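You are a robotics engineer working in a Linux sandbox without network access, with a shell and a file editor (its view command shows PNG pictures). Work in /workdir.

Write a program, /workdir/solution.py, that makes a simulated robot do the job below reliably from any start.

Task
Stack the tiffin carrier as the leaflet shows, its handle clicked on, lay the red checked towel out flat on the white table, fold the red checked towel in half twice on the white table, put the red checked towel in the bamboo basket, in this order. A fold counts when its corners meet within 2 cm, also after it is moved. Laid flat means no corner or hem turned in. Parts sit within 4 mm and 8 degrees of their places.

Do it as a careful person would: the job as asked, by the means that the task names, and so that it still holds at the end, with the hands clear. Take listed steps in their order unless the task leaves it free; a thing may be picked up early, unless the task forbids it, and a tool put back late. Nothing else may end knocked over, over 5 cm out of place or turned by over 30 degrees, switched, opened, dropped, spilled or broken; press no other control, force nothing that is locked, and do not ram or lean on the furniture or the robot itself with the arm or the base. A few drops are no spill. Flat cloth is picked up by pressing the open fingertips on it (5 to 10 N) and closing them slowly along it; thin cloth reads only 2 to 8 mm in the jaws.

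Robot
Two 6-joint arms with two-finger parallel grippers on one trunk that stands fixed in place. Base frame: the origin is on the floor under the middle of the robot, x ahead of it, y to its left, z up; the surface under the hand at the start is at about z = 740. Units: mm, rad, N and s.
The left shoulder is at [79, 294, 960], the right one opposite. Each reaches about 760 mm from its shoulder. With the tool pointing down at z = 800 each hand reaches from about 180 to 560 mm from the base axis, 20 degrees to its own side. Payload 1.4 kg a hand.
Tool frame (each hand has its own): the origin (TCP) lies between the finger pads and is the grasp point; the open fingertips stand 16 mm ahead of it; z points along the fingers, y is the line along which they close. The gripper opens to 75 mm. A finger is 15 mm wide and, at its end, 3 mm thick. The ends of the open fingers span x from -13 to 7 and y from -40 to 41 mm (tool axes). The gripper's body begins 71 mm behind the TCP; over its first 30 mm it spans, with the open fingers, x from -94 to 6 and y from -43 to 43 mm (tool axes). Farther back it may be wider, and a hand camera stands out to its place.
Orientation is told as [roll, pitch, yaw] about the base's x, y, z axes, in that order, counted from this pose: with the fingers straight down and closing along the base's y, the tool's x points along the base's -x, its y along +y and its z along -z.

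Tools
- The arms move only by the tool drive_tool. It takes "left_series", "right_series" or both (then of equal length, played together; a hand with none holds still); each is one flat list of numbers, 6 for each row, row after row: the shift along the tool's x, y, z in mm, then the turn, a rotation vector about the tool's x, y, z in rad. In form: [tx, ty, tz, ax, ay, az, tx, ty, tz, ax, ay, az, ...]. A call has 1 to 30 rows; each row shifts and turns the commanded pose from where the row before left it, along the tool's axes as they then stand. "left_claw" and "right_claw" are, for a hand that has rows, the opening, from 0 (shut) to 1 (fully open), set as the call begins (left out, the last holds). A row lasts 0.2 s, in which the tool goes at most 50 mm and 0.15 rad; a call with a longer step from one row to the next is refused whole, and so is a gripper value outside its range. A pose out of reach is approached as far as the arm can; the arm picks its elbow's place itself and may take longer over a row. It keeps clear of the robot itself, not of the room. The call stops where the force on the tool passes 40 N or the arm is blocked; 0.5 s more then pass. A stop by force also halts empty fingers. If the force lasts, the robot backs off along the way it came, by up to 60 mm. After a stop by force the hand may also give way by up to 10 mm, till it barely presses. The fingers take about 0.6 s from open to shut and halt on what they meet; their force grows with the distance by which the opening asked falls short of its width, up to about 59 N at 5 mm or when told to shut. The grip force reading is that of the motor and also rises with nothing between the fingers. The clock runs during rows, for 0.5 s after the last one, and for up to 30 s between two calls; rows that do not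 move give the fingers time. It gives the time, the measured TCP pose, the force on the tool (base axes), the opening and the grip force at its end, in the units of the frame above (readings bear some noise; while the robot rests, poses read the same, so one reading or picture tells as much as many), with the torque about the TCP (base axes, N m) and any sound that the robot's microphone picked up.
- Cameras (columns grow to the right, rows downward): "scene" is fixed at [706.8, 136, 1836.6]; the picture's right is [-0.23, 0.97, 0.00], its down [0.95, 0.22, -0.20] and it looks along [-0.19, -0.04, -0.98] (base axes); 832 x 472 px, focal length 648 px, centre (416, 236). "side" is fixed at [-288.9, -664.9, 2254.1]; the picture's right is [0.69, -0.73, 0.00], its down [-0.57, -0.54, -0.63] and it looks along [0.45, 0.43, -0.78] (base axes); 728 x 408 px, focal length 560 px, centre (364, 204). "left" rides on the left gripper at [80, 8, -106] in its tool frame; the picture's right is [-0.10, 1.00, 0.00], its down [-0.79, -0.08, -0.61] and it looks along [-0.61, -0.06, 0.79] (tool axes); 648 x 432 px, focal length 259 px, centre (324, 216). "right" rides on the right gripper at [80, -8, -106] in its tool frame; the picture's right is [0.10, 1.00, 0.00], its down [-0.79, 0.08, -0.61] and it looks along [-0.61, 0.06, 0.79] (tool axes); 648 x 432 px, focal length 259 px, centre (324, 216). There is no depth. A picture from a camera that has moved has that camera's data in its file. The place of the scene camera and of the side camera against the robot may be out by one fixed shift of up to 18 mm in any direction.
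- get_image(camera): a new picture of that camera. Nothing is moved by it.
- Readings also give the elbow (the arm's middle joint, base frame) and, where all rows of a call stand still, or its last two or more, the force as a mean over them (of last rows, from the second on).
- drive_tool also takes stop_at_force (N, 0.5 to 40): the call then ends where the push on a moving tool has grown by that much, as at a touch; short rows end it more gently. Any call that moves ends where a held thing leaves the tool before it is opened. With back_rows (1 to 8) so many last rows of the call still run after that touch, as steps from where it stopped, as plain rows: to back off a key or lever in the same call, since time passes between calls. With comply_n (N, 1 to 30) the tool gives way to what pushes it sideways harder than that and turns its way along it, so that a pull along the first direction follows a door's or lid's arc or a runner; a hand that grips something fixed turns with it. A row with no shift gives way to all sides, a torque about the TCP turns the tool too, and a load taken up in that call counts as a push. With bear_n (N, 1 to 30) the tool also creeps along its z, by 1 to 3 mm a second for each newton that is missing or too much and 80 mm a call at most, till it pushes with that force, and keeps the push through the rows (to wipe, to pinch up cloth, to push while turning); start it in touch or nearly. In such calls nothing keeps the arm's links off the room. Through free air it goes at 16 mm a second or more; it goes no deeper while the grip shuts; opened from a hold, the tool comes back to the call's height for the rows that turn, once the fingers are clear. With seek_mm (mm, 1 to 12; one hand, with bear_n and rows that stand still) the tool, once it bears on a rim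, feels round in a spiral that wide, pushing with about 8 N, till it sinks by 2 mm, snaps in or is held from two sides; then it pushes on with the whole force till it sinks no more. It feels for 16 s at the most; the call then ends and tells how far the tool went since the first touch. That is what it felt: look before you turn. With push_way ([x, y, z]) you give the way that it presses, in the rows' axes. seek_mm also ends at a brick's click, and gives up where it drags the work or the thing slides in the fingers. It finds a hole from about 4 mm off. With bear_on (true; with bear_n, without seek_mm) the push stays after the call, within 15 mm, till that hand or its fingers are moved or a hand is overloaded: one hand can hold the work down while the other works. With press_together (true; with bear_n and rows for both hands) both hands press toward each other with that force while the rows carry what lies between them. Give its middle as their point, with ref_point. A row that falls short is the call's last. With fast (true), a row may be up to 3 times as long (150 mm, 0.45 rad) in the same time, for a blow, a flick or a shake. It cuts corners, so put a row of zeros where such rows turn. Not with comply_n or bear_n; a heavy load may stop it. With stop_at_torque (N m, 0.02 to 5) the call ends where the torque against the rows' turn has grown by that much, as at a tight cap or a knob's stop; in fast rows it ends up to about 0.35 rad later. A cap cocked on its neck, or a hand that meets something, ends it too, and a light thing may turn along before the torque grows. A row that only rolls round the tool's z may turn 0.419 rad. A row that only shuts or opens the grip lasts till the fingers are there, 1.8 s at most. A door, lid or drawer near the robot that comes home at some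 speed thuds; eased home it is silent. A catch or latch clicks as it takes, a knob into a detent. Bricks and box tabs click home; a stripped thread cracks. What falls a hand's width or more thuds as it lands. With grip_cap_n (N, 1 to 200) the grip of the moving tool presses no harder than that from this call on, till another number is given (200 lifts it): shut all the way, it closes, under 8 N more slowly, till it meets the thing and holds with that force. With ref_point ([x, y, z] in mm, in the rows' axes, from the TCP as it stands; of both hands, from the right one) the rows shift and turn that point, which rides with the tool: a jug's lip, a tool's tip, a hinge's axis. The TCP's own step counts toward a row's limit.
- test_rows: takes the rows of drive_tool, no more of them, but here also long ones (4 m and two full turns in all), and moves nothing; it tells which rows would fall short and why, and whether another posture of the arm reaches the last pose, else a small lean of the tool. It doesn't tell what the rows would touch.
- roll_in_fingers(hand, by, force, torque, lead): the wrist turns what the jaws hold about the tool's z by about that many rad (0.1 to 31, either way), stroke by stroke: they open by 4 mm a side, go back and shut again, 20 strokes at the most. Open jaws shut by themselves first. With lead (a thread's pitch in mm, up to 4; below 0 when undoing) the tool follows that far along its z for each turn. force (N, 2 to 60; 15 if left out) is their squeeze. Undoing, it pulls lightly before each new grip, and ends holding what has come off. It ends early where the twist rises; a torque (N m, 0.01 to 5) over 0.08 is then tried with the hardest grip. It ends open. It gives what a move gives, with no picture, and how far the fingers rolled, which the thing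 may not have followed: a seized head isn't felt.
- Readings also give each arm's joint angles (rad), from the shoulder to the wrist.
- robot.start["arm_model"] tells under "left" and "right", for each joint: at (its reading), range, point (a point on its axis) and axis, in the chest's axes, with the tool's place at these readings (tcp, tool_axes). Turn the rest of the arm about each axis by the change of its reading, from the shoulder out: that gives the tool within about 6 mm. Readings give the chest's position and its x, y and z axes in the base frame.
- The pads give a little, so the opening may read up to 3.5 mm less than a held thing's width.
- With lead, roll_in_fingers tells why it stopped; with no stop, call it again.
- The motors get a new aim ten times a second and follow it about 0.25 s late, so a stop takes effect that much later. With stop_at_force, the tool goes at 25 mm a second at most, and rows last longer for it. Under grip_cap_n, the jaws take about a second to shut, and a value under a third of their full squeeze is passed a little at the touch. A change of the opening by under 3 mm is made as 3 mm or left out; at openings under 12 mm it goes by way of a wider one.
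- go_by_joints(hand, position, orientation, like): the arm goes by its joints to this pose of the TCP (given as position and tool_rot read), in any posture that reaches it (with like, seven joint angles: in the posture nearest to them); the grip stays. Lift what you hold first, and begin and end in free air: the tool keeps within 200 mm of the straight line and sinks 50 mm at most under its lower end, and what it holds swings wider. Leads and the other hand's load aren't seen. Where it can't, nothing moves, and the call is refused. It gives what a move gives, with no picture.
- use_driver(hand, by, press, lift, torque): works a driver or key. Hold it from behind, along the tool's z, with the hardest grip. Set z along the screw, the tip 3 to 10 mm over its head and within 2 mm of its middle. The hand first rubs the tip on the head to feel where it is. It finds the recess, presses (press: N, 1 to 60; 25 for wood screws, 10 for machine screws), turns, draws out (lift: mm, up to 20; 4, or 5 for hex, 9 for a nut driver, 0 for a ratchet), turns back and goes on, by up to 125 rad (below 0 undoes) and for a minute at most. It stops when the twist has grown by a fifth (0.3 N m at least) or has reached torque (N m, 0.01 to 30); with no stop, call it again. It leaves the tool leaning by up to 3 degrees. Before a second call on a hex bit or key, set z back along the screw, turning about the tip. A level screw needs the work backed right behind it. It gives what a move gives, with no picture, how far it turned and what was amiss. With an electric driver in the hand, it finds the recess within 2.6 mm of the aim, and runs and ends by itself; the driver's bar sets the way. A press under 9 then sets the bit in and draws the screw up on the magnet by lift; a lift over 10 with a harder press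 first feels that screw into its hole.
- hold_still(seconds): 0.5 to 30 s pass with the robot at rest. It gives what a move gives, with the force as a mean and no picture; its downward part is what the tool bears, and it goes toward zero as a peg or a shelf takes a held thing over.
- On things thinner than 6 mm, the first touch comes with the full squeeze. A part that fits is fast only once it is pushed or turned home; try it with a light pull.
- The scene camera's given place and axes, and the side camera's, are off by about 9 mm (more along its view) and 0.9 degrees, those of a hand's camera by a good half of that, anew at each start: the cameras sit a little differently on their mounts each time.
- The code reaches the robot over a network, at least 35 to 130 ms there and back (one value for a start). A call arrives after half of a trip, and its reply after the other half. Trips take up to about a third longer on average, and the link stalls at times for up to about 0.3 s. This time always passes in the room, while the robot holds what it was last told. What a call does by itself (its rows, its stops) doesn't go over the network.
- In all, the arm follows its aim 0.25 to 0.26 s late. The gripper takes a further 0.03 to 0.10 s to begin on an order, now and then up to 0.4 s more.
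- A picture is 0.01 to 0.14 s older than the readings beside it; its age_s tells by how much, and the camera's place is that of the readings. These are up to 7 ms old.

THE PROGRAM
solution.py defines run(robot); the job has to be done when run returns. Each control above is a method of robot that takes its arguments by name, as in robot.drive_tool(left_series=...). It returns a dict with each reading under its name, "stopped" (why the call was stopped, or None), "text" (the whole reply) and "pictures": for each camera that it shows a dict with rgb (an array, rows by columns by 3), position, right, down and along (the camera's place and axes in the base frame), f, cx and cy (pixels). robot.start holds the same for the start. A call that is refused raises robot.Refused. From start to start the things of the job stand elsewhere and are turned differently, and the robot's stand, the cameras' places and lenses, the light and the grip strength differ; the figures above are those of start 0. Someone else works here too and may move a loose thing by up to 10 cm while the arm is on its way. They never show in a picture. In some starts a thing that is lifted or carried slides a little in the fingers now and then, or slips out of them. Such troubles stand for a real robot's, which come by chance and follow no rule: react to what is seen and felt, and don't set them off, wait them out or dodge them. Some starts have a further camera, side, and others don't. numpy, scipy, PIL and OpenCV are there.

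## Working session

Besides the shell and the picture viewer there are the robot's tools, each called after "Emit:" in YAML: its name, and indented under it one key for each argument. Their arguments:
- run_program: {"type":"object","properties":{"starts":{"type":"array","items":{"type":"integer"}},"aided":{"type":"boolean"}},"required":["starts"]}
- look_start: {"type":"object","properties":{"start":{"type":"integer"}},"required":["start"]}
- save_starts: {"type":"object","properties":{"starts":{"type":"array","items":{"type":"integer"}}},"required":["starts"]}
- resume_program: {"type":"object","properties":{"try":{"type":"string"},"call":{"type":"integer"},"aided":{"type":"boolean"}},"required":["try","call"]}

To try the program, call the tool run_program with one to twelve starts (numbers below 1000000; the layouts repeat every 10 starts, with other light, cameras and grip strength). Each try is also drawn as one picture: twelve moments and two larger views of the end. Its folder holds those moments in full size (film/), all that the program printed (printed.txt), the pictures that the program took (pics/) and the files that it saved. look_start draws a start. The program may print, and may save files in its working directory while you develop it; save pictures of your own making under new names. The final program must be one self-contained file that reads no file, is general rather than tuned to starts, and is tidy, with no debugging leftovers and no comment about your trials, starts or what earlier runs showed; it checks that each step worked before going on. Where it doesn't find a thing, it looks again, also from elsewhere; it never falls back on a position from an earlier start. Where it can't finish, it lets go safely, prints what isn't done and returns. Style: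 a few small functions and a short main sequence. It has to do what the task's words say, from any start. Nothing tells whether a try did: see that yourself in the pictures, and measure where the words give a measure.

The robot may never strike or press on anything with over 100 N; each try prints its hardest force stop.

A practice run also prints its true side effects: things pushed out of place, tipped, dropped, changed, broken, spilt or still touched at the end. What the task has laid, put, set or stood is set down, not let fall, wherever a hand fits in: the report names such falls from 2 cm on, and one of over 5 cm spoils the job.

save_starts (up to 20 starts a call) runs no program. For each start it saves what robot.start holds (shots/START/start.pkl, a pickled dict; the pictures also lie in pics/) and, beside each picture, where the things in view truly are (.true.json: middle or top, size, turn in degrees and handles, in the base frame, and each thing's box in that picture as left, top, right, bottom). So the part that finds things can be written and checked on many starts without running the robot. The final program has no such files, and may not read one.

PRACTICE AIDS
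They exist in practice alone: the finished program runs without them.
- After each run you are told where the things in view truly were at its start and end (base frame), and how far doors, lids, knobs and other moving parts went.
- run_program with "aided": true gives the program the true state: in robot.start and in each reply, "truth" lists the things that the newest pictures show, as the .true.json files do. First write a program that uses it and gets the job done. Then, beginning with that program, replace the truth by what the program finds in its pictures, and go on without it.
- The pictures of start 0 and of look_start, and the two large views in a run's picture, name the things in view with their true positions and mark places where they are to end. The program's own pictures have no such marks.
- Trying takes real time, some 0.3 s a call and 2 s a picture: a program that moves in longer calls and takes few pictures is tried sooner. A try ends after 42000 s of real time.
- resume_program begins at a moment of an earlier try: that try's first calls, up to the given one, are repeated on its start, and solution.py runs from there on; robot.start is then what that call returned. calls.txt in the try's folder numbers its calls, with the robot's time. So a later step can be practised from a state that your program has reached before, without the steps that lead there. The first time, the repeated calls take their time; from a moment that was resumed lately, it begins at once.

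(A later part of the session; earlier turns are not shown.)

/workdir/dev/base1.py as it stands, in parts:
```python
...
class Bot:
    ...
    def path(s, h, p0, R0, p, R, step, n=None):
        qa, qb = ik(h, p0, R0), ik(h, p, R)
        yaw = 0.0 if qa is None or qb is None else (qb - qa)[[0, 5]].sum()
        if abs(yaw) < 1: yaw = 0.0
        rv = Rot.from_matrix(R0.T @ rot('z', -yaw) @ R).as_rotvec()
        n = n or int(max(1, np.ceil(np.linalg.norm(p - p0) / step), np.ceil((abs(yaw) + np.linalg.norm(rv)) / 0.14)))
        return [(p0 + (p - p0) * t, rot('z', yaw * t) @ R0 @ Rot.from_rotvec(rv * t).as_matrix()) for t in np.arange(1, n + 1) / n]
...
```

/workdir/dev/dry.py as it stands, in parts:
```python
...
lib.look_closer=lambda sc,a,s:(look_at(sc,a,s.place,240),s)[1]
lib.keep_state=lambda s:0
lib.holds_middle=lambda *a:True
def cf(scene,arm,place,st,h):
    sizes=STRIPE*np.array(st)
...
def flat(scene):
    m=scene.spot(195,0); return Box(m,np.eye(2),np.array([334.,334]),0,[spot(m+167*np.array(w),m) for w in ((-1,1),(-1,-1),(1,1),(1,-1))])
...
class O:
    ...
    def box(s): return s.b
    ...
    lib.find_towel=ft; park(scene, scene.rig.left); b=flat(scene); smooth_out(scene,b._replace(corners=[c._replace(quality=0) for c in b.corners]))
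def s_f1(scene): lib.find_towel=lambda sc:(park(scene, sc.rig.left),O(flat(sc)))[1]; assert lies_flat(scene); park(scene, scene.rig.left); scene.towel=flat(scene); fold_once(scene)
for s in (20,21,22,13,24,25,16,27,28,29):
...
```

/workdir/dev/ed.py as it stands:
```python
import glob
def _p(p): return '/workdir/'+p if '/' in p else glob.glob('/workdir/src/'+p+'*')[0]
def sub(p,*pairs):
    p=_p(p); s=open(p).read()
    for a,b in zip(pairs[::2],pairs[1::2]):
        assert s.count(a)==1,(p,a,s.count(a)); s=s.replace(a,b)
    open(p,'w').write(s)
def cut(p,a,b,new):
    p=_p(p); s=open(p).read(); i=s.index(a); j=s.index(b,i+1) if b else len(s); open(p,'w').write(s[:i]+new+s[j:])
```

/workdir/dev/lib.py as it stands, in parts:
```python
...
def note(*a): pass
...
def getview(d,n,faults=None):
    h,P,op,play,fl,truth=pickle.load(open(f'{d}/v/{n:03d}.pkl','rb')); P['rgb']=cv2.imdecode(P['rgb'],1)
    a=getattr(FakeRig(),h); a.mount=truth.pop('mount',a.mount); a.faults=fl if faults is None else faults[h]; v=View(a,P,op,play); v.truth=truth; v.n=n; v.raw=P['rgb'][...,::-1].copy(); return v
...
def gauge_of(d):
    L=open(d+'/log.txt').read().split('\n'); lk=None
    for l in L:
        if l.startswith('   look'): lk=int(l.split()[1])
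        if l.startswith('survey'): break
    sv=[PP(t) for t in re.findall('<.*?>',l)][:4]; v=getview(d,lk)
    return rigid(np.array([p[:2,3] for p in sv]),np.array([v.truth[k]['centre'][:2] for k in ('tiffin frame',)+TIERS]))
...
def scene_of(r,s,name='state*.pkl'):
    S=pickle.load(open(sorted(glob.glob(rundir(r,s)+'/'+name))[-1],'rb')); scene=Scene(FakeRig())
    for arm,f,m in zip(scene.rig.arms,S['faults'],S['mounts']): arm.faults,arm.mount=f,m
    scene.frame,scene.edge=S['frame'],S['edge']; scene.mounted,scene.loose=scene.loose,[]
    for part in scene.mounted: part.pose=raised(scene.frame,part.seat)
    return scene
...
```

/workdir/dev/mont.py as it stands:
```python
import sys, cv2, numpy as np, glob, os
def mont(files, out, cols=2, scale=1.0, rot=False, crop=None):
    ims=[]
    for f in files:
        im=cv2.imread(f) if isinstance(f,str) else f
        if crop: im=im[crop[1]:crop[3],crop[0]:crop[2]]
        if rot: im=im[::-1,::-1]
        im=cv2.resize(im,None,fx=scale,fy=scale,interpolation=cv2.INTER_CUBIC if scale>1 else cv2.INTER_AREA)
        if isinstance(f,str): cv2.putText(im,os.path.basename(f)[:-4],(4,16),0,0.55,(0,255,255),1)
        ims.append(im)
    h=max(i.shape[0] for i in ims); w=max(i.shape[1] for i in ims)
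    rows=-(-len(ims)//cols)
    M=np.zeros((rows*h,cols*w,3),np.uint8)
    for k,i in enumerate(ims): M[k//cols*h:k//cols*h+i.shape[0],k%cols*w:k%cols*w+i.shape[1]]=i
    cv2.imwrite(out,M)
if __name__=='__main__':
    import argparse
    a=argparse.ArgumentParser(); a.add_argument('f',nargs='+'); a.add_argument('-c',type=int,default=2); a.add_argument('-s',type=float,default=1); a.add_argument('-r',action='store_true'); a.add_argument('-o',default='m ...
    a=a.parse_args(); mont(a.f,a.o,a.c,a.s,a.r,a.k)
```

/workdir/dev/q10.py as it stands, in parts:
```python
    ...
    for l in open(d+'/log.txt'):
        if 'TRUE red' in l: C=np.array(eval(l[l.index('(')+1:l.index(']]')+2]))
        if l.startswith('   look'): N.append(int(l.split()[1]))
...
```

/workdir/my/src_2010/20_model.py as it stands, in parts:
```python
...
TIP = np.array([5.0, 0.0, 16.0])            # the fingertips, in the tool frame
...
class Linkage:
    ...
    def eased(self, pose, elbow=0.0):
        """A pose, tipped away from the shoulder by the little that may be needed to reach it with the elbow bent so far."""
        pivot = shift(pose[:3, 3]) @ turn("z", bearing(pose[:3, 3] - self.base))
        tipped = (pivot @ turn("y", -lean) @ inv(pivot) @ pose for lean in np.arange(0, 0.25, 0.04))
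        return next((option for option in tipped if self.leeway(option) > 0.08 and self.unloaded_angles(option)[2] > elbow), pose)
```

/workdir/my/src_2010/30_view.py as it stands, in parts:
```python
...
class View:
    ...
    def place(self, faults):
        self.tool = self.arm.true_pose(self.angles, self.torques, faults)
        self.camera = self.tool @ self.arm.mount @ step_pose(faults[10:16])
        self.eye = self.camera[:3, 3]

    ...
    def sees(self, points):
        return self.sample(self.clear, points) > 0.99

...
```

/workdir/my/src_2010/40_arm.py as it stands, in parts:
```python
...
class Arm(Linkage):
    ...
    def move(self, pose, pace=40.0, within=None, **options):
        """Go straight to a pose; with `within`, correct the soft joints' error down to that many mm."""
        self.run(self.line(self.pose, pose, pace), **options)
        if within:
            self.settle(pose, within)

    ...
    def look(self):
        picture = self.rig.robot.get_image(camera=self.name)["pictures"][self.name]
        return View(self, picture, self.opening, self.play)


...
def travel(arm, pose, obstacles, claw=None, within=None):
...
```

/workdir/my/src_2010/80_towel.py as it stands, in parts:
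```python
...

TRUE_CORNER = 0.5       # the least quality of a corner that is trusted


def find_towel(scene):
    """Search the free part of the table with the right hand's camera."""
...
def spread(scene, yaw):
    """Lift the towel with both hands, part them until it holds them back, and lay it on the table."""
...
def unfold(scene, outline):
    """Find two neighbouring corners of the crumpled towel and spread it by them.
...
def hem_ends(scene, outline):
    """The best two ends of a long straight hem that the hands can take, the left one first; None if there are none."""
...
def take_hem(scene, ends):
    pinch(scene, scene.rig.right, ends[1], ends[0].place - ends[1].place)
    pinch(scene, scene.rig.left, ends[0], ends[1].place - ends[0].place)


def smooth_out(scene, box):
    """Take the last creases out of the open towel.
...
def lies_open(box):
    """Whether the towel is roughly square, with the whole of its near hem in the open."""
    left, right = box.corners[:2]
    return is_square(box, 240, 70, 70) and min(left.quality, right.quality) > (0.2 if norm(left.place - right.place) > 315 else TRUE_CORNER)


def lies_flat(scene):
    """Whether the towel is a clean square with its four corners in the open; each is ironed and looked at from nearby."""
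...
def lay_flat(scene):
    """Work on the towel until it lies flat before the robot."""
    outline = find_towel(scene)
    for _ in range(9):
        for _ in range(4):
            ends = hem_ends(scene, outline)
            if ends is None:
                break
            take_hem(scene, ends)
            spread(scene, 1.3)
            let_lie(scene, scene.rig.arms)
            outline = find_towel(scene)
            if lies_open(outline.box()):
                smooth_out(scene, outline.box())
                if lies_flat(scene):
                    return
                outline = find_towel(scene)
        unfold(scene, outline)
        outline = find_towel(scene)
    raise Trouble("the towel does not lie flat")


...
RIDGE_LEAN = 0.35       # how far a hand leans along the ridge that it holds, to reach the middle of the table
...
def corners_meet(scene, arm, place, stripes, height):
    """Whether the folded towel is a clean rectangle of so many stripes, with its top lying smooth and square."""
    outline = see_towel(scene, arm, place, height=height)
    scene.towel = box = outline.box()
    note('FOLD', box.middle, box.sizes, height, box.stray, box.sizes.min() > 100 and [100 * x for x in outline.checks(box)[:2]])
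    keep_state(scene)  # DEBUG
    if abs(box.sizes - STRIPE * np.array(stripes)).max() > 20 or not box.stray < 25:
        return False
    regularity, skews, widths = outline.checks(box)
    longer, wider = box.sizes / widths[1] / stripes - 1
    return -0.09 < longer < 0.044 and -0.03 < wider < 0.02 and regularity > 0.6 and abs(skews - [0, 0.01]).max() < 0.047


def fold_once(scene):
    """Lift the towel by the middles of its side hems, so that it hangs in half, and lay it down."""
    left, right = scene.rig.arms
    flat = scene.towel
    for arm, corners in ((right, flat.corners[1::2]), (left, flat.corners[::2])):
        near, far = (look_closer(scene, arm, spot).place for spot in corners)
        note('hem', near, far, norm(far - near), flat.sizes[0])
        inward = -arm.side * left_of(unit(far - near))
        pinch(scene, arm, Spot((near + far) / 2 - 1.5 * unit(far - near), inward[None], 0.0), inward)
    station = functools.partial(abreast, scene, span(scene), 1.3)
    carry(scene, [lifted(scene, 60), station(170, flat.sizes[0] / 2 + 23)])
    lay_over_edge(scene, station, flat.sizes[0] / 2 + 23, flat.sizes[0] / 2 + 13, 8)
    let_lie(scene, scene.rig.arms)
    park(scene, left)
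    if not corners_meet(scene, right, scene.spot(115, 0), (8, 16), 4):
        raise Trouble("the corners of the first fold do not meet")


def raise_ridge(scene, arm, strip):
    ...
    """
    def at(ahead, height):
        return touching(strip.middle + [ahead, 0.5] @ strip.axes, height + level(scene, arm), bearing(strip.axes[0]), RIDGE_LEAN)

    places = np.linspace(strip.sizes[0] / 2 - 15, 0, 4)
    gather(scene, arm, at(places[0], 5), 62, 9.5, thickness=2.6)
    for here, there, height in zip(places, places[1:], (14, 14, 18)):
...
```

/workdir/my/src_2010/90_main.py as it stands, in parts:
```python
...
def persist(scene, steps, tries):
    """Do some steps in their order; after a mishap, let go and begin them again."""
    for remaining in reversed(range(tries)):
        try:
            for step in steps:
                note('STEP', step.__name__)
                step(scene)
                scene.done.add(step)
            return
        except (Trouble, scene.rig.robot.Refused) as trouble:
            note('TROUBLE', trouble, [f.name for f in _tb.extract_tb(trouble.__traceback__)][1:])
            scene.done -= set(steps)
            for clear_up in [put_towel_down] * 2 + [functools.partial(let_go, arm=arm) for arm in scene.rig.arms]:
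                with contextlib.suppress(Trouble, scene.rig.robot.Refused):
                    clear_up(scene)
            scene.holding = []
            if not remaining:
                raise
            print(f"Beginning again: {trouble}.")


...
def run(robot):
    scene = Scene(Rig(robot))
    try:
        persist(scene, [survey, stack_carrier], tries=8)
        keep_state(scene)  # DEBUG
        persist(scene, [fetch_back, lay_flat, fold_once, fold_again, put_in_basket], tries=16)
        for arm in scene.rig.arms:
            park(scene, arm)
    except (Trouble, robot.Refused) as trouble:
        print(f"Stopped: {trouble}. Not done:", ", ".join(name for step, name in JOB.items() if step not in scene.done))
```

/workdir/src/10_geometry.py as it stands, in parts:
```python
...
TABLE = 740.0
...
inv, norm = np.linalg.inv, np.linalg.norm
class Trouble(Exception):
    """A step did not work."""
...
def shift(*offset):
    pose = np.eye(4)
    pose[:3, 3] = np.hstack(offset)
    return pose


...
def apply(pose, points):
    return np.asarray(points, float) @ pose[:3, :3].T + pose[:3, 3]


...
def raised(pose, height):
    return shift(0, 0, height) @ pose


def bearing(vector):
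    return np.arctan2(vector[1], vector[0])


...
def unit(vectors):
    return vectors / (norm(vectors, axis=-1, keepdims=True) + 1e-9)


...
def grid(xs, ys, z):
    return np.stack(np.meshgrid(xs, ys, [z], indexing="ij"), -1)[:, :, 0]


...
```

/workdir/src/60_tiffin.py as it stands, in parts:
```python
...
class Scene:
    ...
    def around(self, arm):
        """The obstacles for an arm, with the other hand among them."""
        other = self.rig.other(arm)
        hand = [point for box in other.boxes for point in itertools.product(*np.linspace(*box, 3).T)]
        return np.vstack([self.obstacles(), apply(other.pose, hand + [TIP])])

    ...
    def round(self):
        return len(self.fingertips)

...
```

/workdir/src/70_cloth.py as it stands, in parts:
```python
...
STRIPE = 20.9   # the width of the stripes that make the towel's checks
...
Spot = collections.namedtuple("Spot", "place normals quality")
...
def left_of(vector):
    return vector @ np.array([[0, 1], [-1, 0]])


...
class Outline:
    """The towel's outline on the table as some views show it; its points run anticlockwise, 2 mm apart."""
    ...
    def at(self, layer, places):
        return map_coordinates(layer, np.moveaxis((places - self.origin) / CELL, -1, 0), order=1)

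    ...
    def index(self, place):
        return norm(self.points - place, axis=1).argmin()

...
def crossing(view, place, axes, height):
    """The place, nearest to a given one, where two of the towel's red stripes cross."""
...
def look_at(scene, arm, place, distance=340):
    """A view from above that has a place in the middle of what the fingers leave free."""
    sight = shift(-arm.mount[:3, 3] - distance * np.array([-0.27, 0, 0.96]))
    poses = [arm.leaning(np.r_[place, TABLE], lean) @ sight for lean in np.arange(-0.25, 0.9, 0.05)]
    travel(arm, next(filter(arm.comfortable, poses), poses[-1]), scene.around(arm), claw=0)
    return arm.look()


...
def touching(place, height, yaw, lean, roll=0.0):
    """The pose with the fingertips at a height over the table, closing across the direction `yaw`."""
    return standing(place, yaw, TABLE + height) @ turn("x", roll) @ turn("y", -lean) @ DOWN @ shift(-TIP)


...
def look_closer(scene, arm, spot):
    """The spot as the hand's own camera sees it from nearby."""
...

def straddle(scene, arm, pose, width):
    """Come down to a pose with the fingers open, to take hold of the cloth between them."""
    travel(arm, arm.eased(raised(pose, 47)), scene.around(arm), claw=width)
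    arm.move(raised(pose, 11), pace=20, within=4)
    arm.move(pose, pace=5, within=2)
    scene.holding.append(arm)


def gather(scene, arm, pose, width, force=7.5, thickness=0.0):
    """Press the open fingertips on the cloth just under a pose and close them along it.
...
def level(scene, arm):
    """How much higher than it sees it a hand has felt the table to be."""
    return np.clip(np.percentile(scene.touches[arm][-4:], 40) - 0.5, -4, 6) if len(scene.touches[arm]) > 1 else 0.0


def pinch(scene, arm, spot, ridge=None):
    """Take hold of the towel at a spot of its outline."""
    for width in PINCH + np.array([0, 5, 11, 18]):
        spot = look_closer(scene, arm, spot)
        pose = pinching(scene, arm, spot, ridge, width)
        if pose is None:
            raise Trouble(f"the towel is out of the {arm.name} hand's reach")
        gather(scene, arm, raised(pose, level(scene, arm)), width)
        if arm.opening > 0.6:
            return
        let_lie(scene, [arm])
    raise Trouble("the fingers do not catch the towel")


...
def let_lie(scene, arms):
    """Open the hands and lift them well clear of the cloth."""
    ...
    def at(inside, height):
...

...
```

```bash
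cd /workdir/dev; cat > e.py <<'E'
from ed import *
sub('70_cloth','''def straddle(scene, arm, pose, width):''','''def drift(scene, arm, pose, mark, axes):
    """The arm's own error at a pose: how far a crossing of stripes, seen from afar, seems moved from just above that pose."""
    travel(arm, arm.eased(raised(pose, 47)), scene.around(arm), claw=0)
    arm.move(raised(pose, 18), pace=20, within=4)
    error = crossing(arm.look(), mark, axes, 2 + level(scene, arm)) - mark
    note('drift', arm.name, axes @ error, level(scene, arm))
    return error


def straddle(scene, arm, pose, width):''',
'''def pinch(scene, arm, spot, ridge=None):
    """Take hold of the towel at a spot of its outline."""''','''def pinch(scene, arm, spot, ridge=None, mark=None):
    """Take hold of the towel at a spot of its outline. A crossing of stripes beside it, `mark`, sets the hand exactly along the hem."""''',
'''        gather(scene, arm, raised(pose, level(scene, arm)), width)
        if arm.opening > 0.6:''','''        pose = raised(pose, level(scene, arm))
        if mark is not None:
            along = left_of(ridge)
            pose = shift(along * (along @ drift(scene, arm, pose, mark, np.array([ridge, along]))), 0) @ pose
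        gather(scene, arm, pose, width)
        if arm.opening > 0.6:''')
sub('80_towel','''        near, far = (look_closer(scene, arm, spot).place for spot in corners)
        note('hem', near, far, norm(far - near), flat.sizes[0])
        inward = -arm.side * left_of(unit(far - near))
        pinch(scene, arm, Spot((near + far) / 2 - 1.5 * unit(far - near), inward[None], 0.0), inward)
''','''        (near, far), marks = zip(*(marked_corner(scene, arm, spot, flat.axes) for spot in corners))
        note('hem', near, far, norm(far - near), flat.sizes[0], marks[0] - near, marks[1] - far)
        inward = -arm.side * left_of(unit(far - near))
        pinch(scene, arm, Spot((near + far) / 2 - 2 * unit(far - near), inward[None], 0.0), inward, np.mean(marks, 0))
''','''def fold_once(scene):''','''def marked_corner(scene, arm, spot, axes):
    """A corner of the flat towel and the crossing of stripes one check inside it, both seen from the same place."""
    corner = look_closer(scene, arm, spot)
    return corner.place, crossing(arm.look(), corner.place + 2 * STRIPE * corner.normals.sum(0), axes, 2)


def fold_once(scene):''','''    def at(ahead, height):
        return touching(strip.middle + [ahead, 0.5] @ strip.axes, height + level(scene, arm), bearing(strip.axes[0]), RIDGE_LEAN)

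    places = np.linspace(strip.sizes[0] / 2 - 15, 0, 4)
''','''    def at(place, height):
        return touching(place, height + level(scene, arm), bearing(strip.axes[0]), RIDGE_LEAN)

    mark = crossing(look_at(scene, arm, strip.middle), strip.middle, strip.axes, 4)
    ends = strip.middle + [[0, 0], [strip.sizes[0] / 2 - 15, 0]] @ strip.axes
    places = np.linspace(*(place + drift(scene, arm, at(place, 5), mark, strip.axes) for place in ends), 4)[::-1]
''','longer < 0.044','longer < 0.06','.max() < 0.047','.max() < 0.05',
'''TRUE_CORNER = 0.5       # the least quality of a corner that is trusted
''','''TRUE_CORNER = 0.5       # the least quality of a corner that is trusted
PATIENCE = 2900.0       # after so many seconds the towel is not begun anew
''')
cut('80_towel','''    outline = find_towel(scene)
    for _ in range(9):''','''    raise Trouble("the towel does not lie flat")''','''    outline, spreads = find_towel(scene), 0
    while scene.rig.readings["clock"] < PATIENCE:
        ends = hem_ends(scene, outline) if spreads < 4 else None
        if ends is None:
            unfold(scene, outline)
            outline, spreads = find_towel(scene), 0
            continue
        take_hem(scene, ends)
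        spread(scene, 1.3)
        let_lie(scene, scene.rig.arms)
        outline, spreads = find_towel(scene), spreads + 1
        if lies_open(outline.box()):
            smooth_out(scene, outline.box())
            if lies_flat(scene):
                return
            outline = find_towel(scene)
''')
sub('90_main','if not remaining:','if not remaining or scene.rig.readings["clock"] > PATIENCE:','tries=16','tries=30')
sub('dev/dry.py',"lib.keep_state=lambda s:0\n","lib.keep_state=lambda s:0\nlib.crossing=lambda v,p,a,h:p+[4,3]\n")
E
python3 e.py; cat > q11.py <<'E'
from lib import *
for d in sorted(glob.glob('/workdir/runs/082_*start*')):
    r=82; s=d.split('start')[1]
    on=False; N=[]; CL=[]
    for l in open(d+'/log.txt'):
        if 'TRUE red' in l: C=np.array(eval(l[l.index('(')+1:l.index(']]')+2]))
        if l.startswith('   look'): N.append(int(l.split()[1]))
        if l.startswith('STEP'): on='fold_once' in l; out=''; C0=C.copy() if on else None
        if not on: continue
        if l.startswith('close'): CL.append(int(l.split()[1]))
        if l.startswith('hem'): near,far=(np.array(eval(x)) for x in l.split()[1:3]); W=[getview(d,n) for n in CL[-2:]]
        if l.startswith('gather'):
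            v=getview(d,N[-2]); al=unit(far-near); inw=-v.arm.side*left_of(al); ax=np.array([al,inw])
            m=[crossing(W[0],near+2*STRIPE*(al+inw),ax,2),crossing(W[1],far+2*STRIPE*(inw-al),ax,2)]; mk=np.mean(m,0)
            L=grid(np.arange(-42,43,2),np.arange(-42,43,2),0)[...,:2].reshape(-1,2); sn=v.sees(np.c_[mk+L@ax,np.full(len(L),TABLE+2)]).mean()
            dr=al@(crossing(v,mk,ax,2)-mk); tip=apply(v.tool,TIP)[:2]
            out+=' %s m %.0f %.0f seen %.2f drift %.1f off %.1f'%(v.arm.name[0],al@(m[0]-near)-41.8,al@(m[1]-far)+41.8,sn,dr,(tip-(near+far)/2)@al-dr)
        if l.startswith('FOLD'):
            o=np.argsort(C0[:,1]); E=[]
            for pair in (o[:2],o[2:]): n_,f_=sorted(pair,key=lambda i:C0[i,0]); E.append((C[f_]-C[n_])[0])
            print(s,out,*E,flush=True)
E
(timeout 250 python3 dry.py > /tmp/dry.txt 2>&1 &) ; timeout 200 python3 q11.py; sleep 20; cat /tmp/dry.txt
```

```text
120  r m -8 -5 seen 0.69 drift 2.3 off -5.4 l m -5 -16 seen 0.65 drift -1.6 off 2.5 -5 9
120  r m 7 5 seen 0.66 drift -0.1 off -4.0 l m 8 7 seen 0.70 drift -2.5 off -2.6 3 2
121  r m 4 10 seen 0.70 drift 1.7 off -4.7 l m 11 6 seen 0.64 drift 1.3 off -4.7 -1 10
121  r m -5 12 seen 0.67 drift 1.9 off -3.7 l m 10 8 seen 0.65 drift -0.2 off -6.1 1 1
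123  r m 6 6 seen 0.67 drift -9.6 off 6.7 l m 6 10 seen 0.70 drift -0.5 off -3.4 3 3
123  r m 3 2 seen 0.72 drift -5.6 off 5.2 l m 12 6 seen 0.64 drift -1.1 off -2.7 27 4
123  r m -10 -11 seen 0.65 drift -5.8 off 3.9 l m -6 -8 seen 0.66 drift -0.2 off -4.0 0 9
125  r m -9 -3 seen 0.66 drift -0.4 off -3.5 l m -6 -13 seen 0.63 drift 2.5 off -0.6 2 1
125  r m -11 -2 seen 0.66 drift -3.5 off -1.0 l m -6 -8 seen 0.63 drift 0.0 off 0.9 3 4
130  r m 1 6 seen 0.70 drift 1.2 off -5.1 l m 10 8 seen 0.63 drift 0.9 off -4.4 0 -2
130  r m 2 8 seen 0.69 drift 0.7 off -2.9 l m 12 7 seen 0.64 drift -0.1 off -3.1 -2 12
133  r m -11 -13 seen 0.69 drift -11.9 off 12.6 l m -6 -10 seen 0.66 drift 0.2 off -2.5 35 9
133  r m -10 -10 seen 0.66 drift -4.6 off 2.5 l m -8 -6 seen 0.65 drift 2.0 off -1.3 -4 5
135  r m 4 8 seen 0.68 drift -6.2 off 4.2 l m 10 2 seen 0.65 drift -3.3 off -3.3 1 10
144  r m 8 3 seen 0.64 drift -2.6 off -1.3 l m 3 7 seen 0.68 drift -0.2 off -1.3 3 -2
146  r m -9 -6 seen 0.69 drift 1.1 off -3.6 l m -6 -12 seen 0.58 drift -0.7 off 0.9 6 0
146  r m 9 5 seen 0.65 drift -1.1 off -3.9 l m 7 5 seen 0.67 drift -1.7 off -3.6 4 2
154  r m -8 -9 seen 0.61 drift 1.8 off -4.0 l m -7 -9 seen 0.65 drift 2.2 off -4.7 -1 2
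156  r m -7 -10 seen 0.68 drift 1.0 off -5.2 l m -8 -13 seen 0.62 drift -0.9 off -0.2 6 0
```

```bash
cd /workdir/dev; cat /tmp/dry.txt; cat q3.py | head -30; cat > q12.py <<'E'
from lib import *
for d in sorted(glob.glob('/workdir/runs/082_*start*')):
    r=82; s=d.split('start')[1]
    on=False; N=[]; txt=''
    for l in open(d+'/log.txt'):
        if l.startswith('   look'): N.append(int(l.split()[1]))
        if l.startswith('towel'): T=[int(x) for x in l.split()[1].split(',')]
        if l.startswith('STEP'): on='fold_again' in l
        if l.startswith('gather right') and not on: Z=N[-2]
        if l.startswith('ends') and on:
            V=[getview(d,n) for n in T]; v=getview(d,[n for n in N if n>T[-1]][0]); sc=scene_of(r,s); b=Outline(V,sc.edge,4).box(); w=getview(d,N[-1])
            z=apply(v.tool,TIP)[2]-TABLE; z0=apply(getview(d,Z).tool,TIP)[2]-TABLE
            mark=crossing(V[0],b.middle,b.axes,4); e=b.axes@(crossing(v,mark,b.axes,z+1.5)-mark); E=[]
            for a in (-84,84):
                m=crossing(V[0],b.middle+a*b.axes[1],b.axes,4); E.append(b.axes[0]@(crossing(w,m,b.axes,z+1.5)-m))
            print(s,'z %.1f prev %.1f first %.1f'%(z,z0,e[0]),'mid',np.round(E,1),'tip %.1f q2 %.2f'%(b.axes[0]@(apply(w.tool,TIP)[:2]-b.middle),w.angles[1]),flush=True)
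E
timeout 200 python3 q12.py; cat /tmp/dry.txt
```

```text
20 330.0 [387. 261.] 179 255 379 437 491 524
21 330.0 [420. 300.] 178 253 378 436 489 522
22 330.0 [428. 251.] 179 255 380 438 490 523
13 330.0 [406. 300.] 178 253 378 436 488 521
24 280.0 [370. 300.] 177 252 375 433 485 518
25 330.0 [439. 398.] 178 252 376 434 487 517
16 230.0 [326. 352.] 178 253 374 432 483 516
27 330.0 [398. 264.] 179 255 379 437 489 521
28 330.0 [420. 350.] 178 253 377 435 488 521
29 330.0 [420. 250.] 179 255 379 437 489 521
# ridge hold views in 083: where are the stripes / crease relative to the fingertips
from q2 import *
ims=[]
for s in (160,161,162,163,164,165,166,167,168,169,170):
    sc=pscene(s); G=groups(s)
    for h,g in checks_of(s):
        if h!=8: continue
        b=G[[x['c0'] for x in G].index(g['c0'])-2]; v=pview(sc,s,b['N'][0],'right',3.5); tip=apply(v.tool,TIP)
        o=Outline([v],sc.edge,4); yaw=bearing(-v.tool[:2,0]); ax=np.array([heading(yaw),left_of(heading(yaw))]); ah,si=ax@(o.points[~o.cut_off]-tip[:2]).T
        cr=[np.percentile(ah[(ah>30)&(abs(si*k-85)<35)],75) for k in (1,-1)]
        print(s,int(g['t']),'crease %.0f %.0f'%tuple(cr),'tipz %.1f'%(tip[2]-TABLE))
        ims.append(lab(raw(s,b['N'][0],'right')[90:380,150:500].copy(),'%d@%d'%(s,g['t'])))
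mont(ims,'/workdir/my/a.png',6,.75)
120 z -0.0 prev -0.7 first 0.1 mid [ -4.8 -18.1] tip -0.1 q2 0.69
120 z 0.2 prev -0.3 first -0.3 mid [-20.4 -10.8] tip 2.2 q2 0.69
121 z -3.1 prev -3.1 first -0.1 mid [ -9.7 -15.2] tip 1.9 q2 0.76
121 z -2.9 prev -3.1 first -0.2 mid [ -5.9 -16.1] tip 1.6 q2 0.75
123 z 3.0 prev 3.7 first -9.0 mid [-16.6 -12.2] tip -0.4 q2 0.85
125 z -3.6 prev -5.4 first -5.0 mid [14.3 14.6] tip 0.3 q2 0.77
125 z -4.1 prev -5.5 first -4.3 mid [ -2.2 -19.8] tip 0.6 q2 0.75
130 z 0.1 prev 0.0 first 1.0 mid [ -6.3 -15.5] tip 0.5 q2 0.71
135 z -3.1 prev -3.9 first -5.0 mid [-18.3  19.1] tip 0.7 q2 0.74
144 z -0.9 prev -1.3 first -0.1 mid [-9.3 -7.1] tip -0.6 q2 0.62
146 z -0.5 prev -0.9 first -1.3 mid [-16.6 -15.9] tip -0.3 q2 0.54
154 z -1.8 prev -1.4 first 0.5 mid [-11.2 -11.7] tip 0.2 q2 0.61
156 z 1.0 prev 1.0 first -1.3 mid [-17.2 -20.5] tip -0.7 q2 0.55
20 330.0 [387. 261.] 179 255 379 437 491 524
21 330.0 [420. 300.] 178 253 378 436 489 522
22 330.0 [428. 251.] 179 255 380 438 490 523
13 330.0 [406. 300.] 178 253 378 436 488 521
24 280.0 [370. 300.] 177 252 375 433 485 518
25 330.0 [439. 398.] 178 252 376 434 487 517
16 230.0 [326. 352.] 178 253 374 432 483 516
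27 330.0 [398. 264.] 179 255 379 437 489 521
28 330.0 [420. 350.] 178 253 377 435 488 521
29 330.0 [420. 250.] 179 255 379 437 489 521
```

```bash
cd /workdir/dev; sed -i 's/PATIENCE = 2900.0 /PATIENCE = 3900.0 /' ../src/80_towel.py; python3 final.py; cp ../solution.py ../my/solution_085.py; cp -r ../src ../my/src_085
du -sh ../runs; grep -n "PATIENCE" ../solution.py; python3 -c "
import sys; sys.path.insert(0,'/workdir'); sys.dont_write_bytecode=True; import solution"; du -s ../runs/* | sort -n | tail -15; df -h /workdir | tail -1
```

```text
2174 lines; longest 145
[]
5.5G	../runs
1690:PATIENCE = 3900.0       # after so many seconds the towel is not begun anew
1857:    while scene.rig.readings["clock"] < PATIENCE:
2157:            if not remaining or scene.rig.readings["clock"] > PATIENCE:
116204	../runs/082_start144
117556	../runs/082_start146
122196	../runs/082_start133
129424	../runs/082_start121
131116	../runs/082_start120
131832	../runs/083_start163
138752	../runs/082_start130
144472	../runs/082_start131
148484	../runs/082_start123
155344	../runs/082_start125
158260	../runs/083_start169
163856	../runs/083_start162
238408	../runs/083_start173
356596	../runs/083_start165
732068	../runs/083_start170
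/dev/vda        252G  7.2G   74G   9% /
```

```bash
cd /workdir; rm -rf runs/083_start170/pics runs/071_*/v runs/073_*/v runs/081_*/v; du -sh runs
```

```text
4.3G	runs
```

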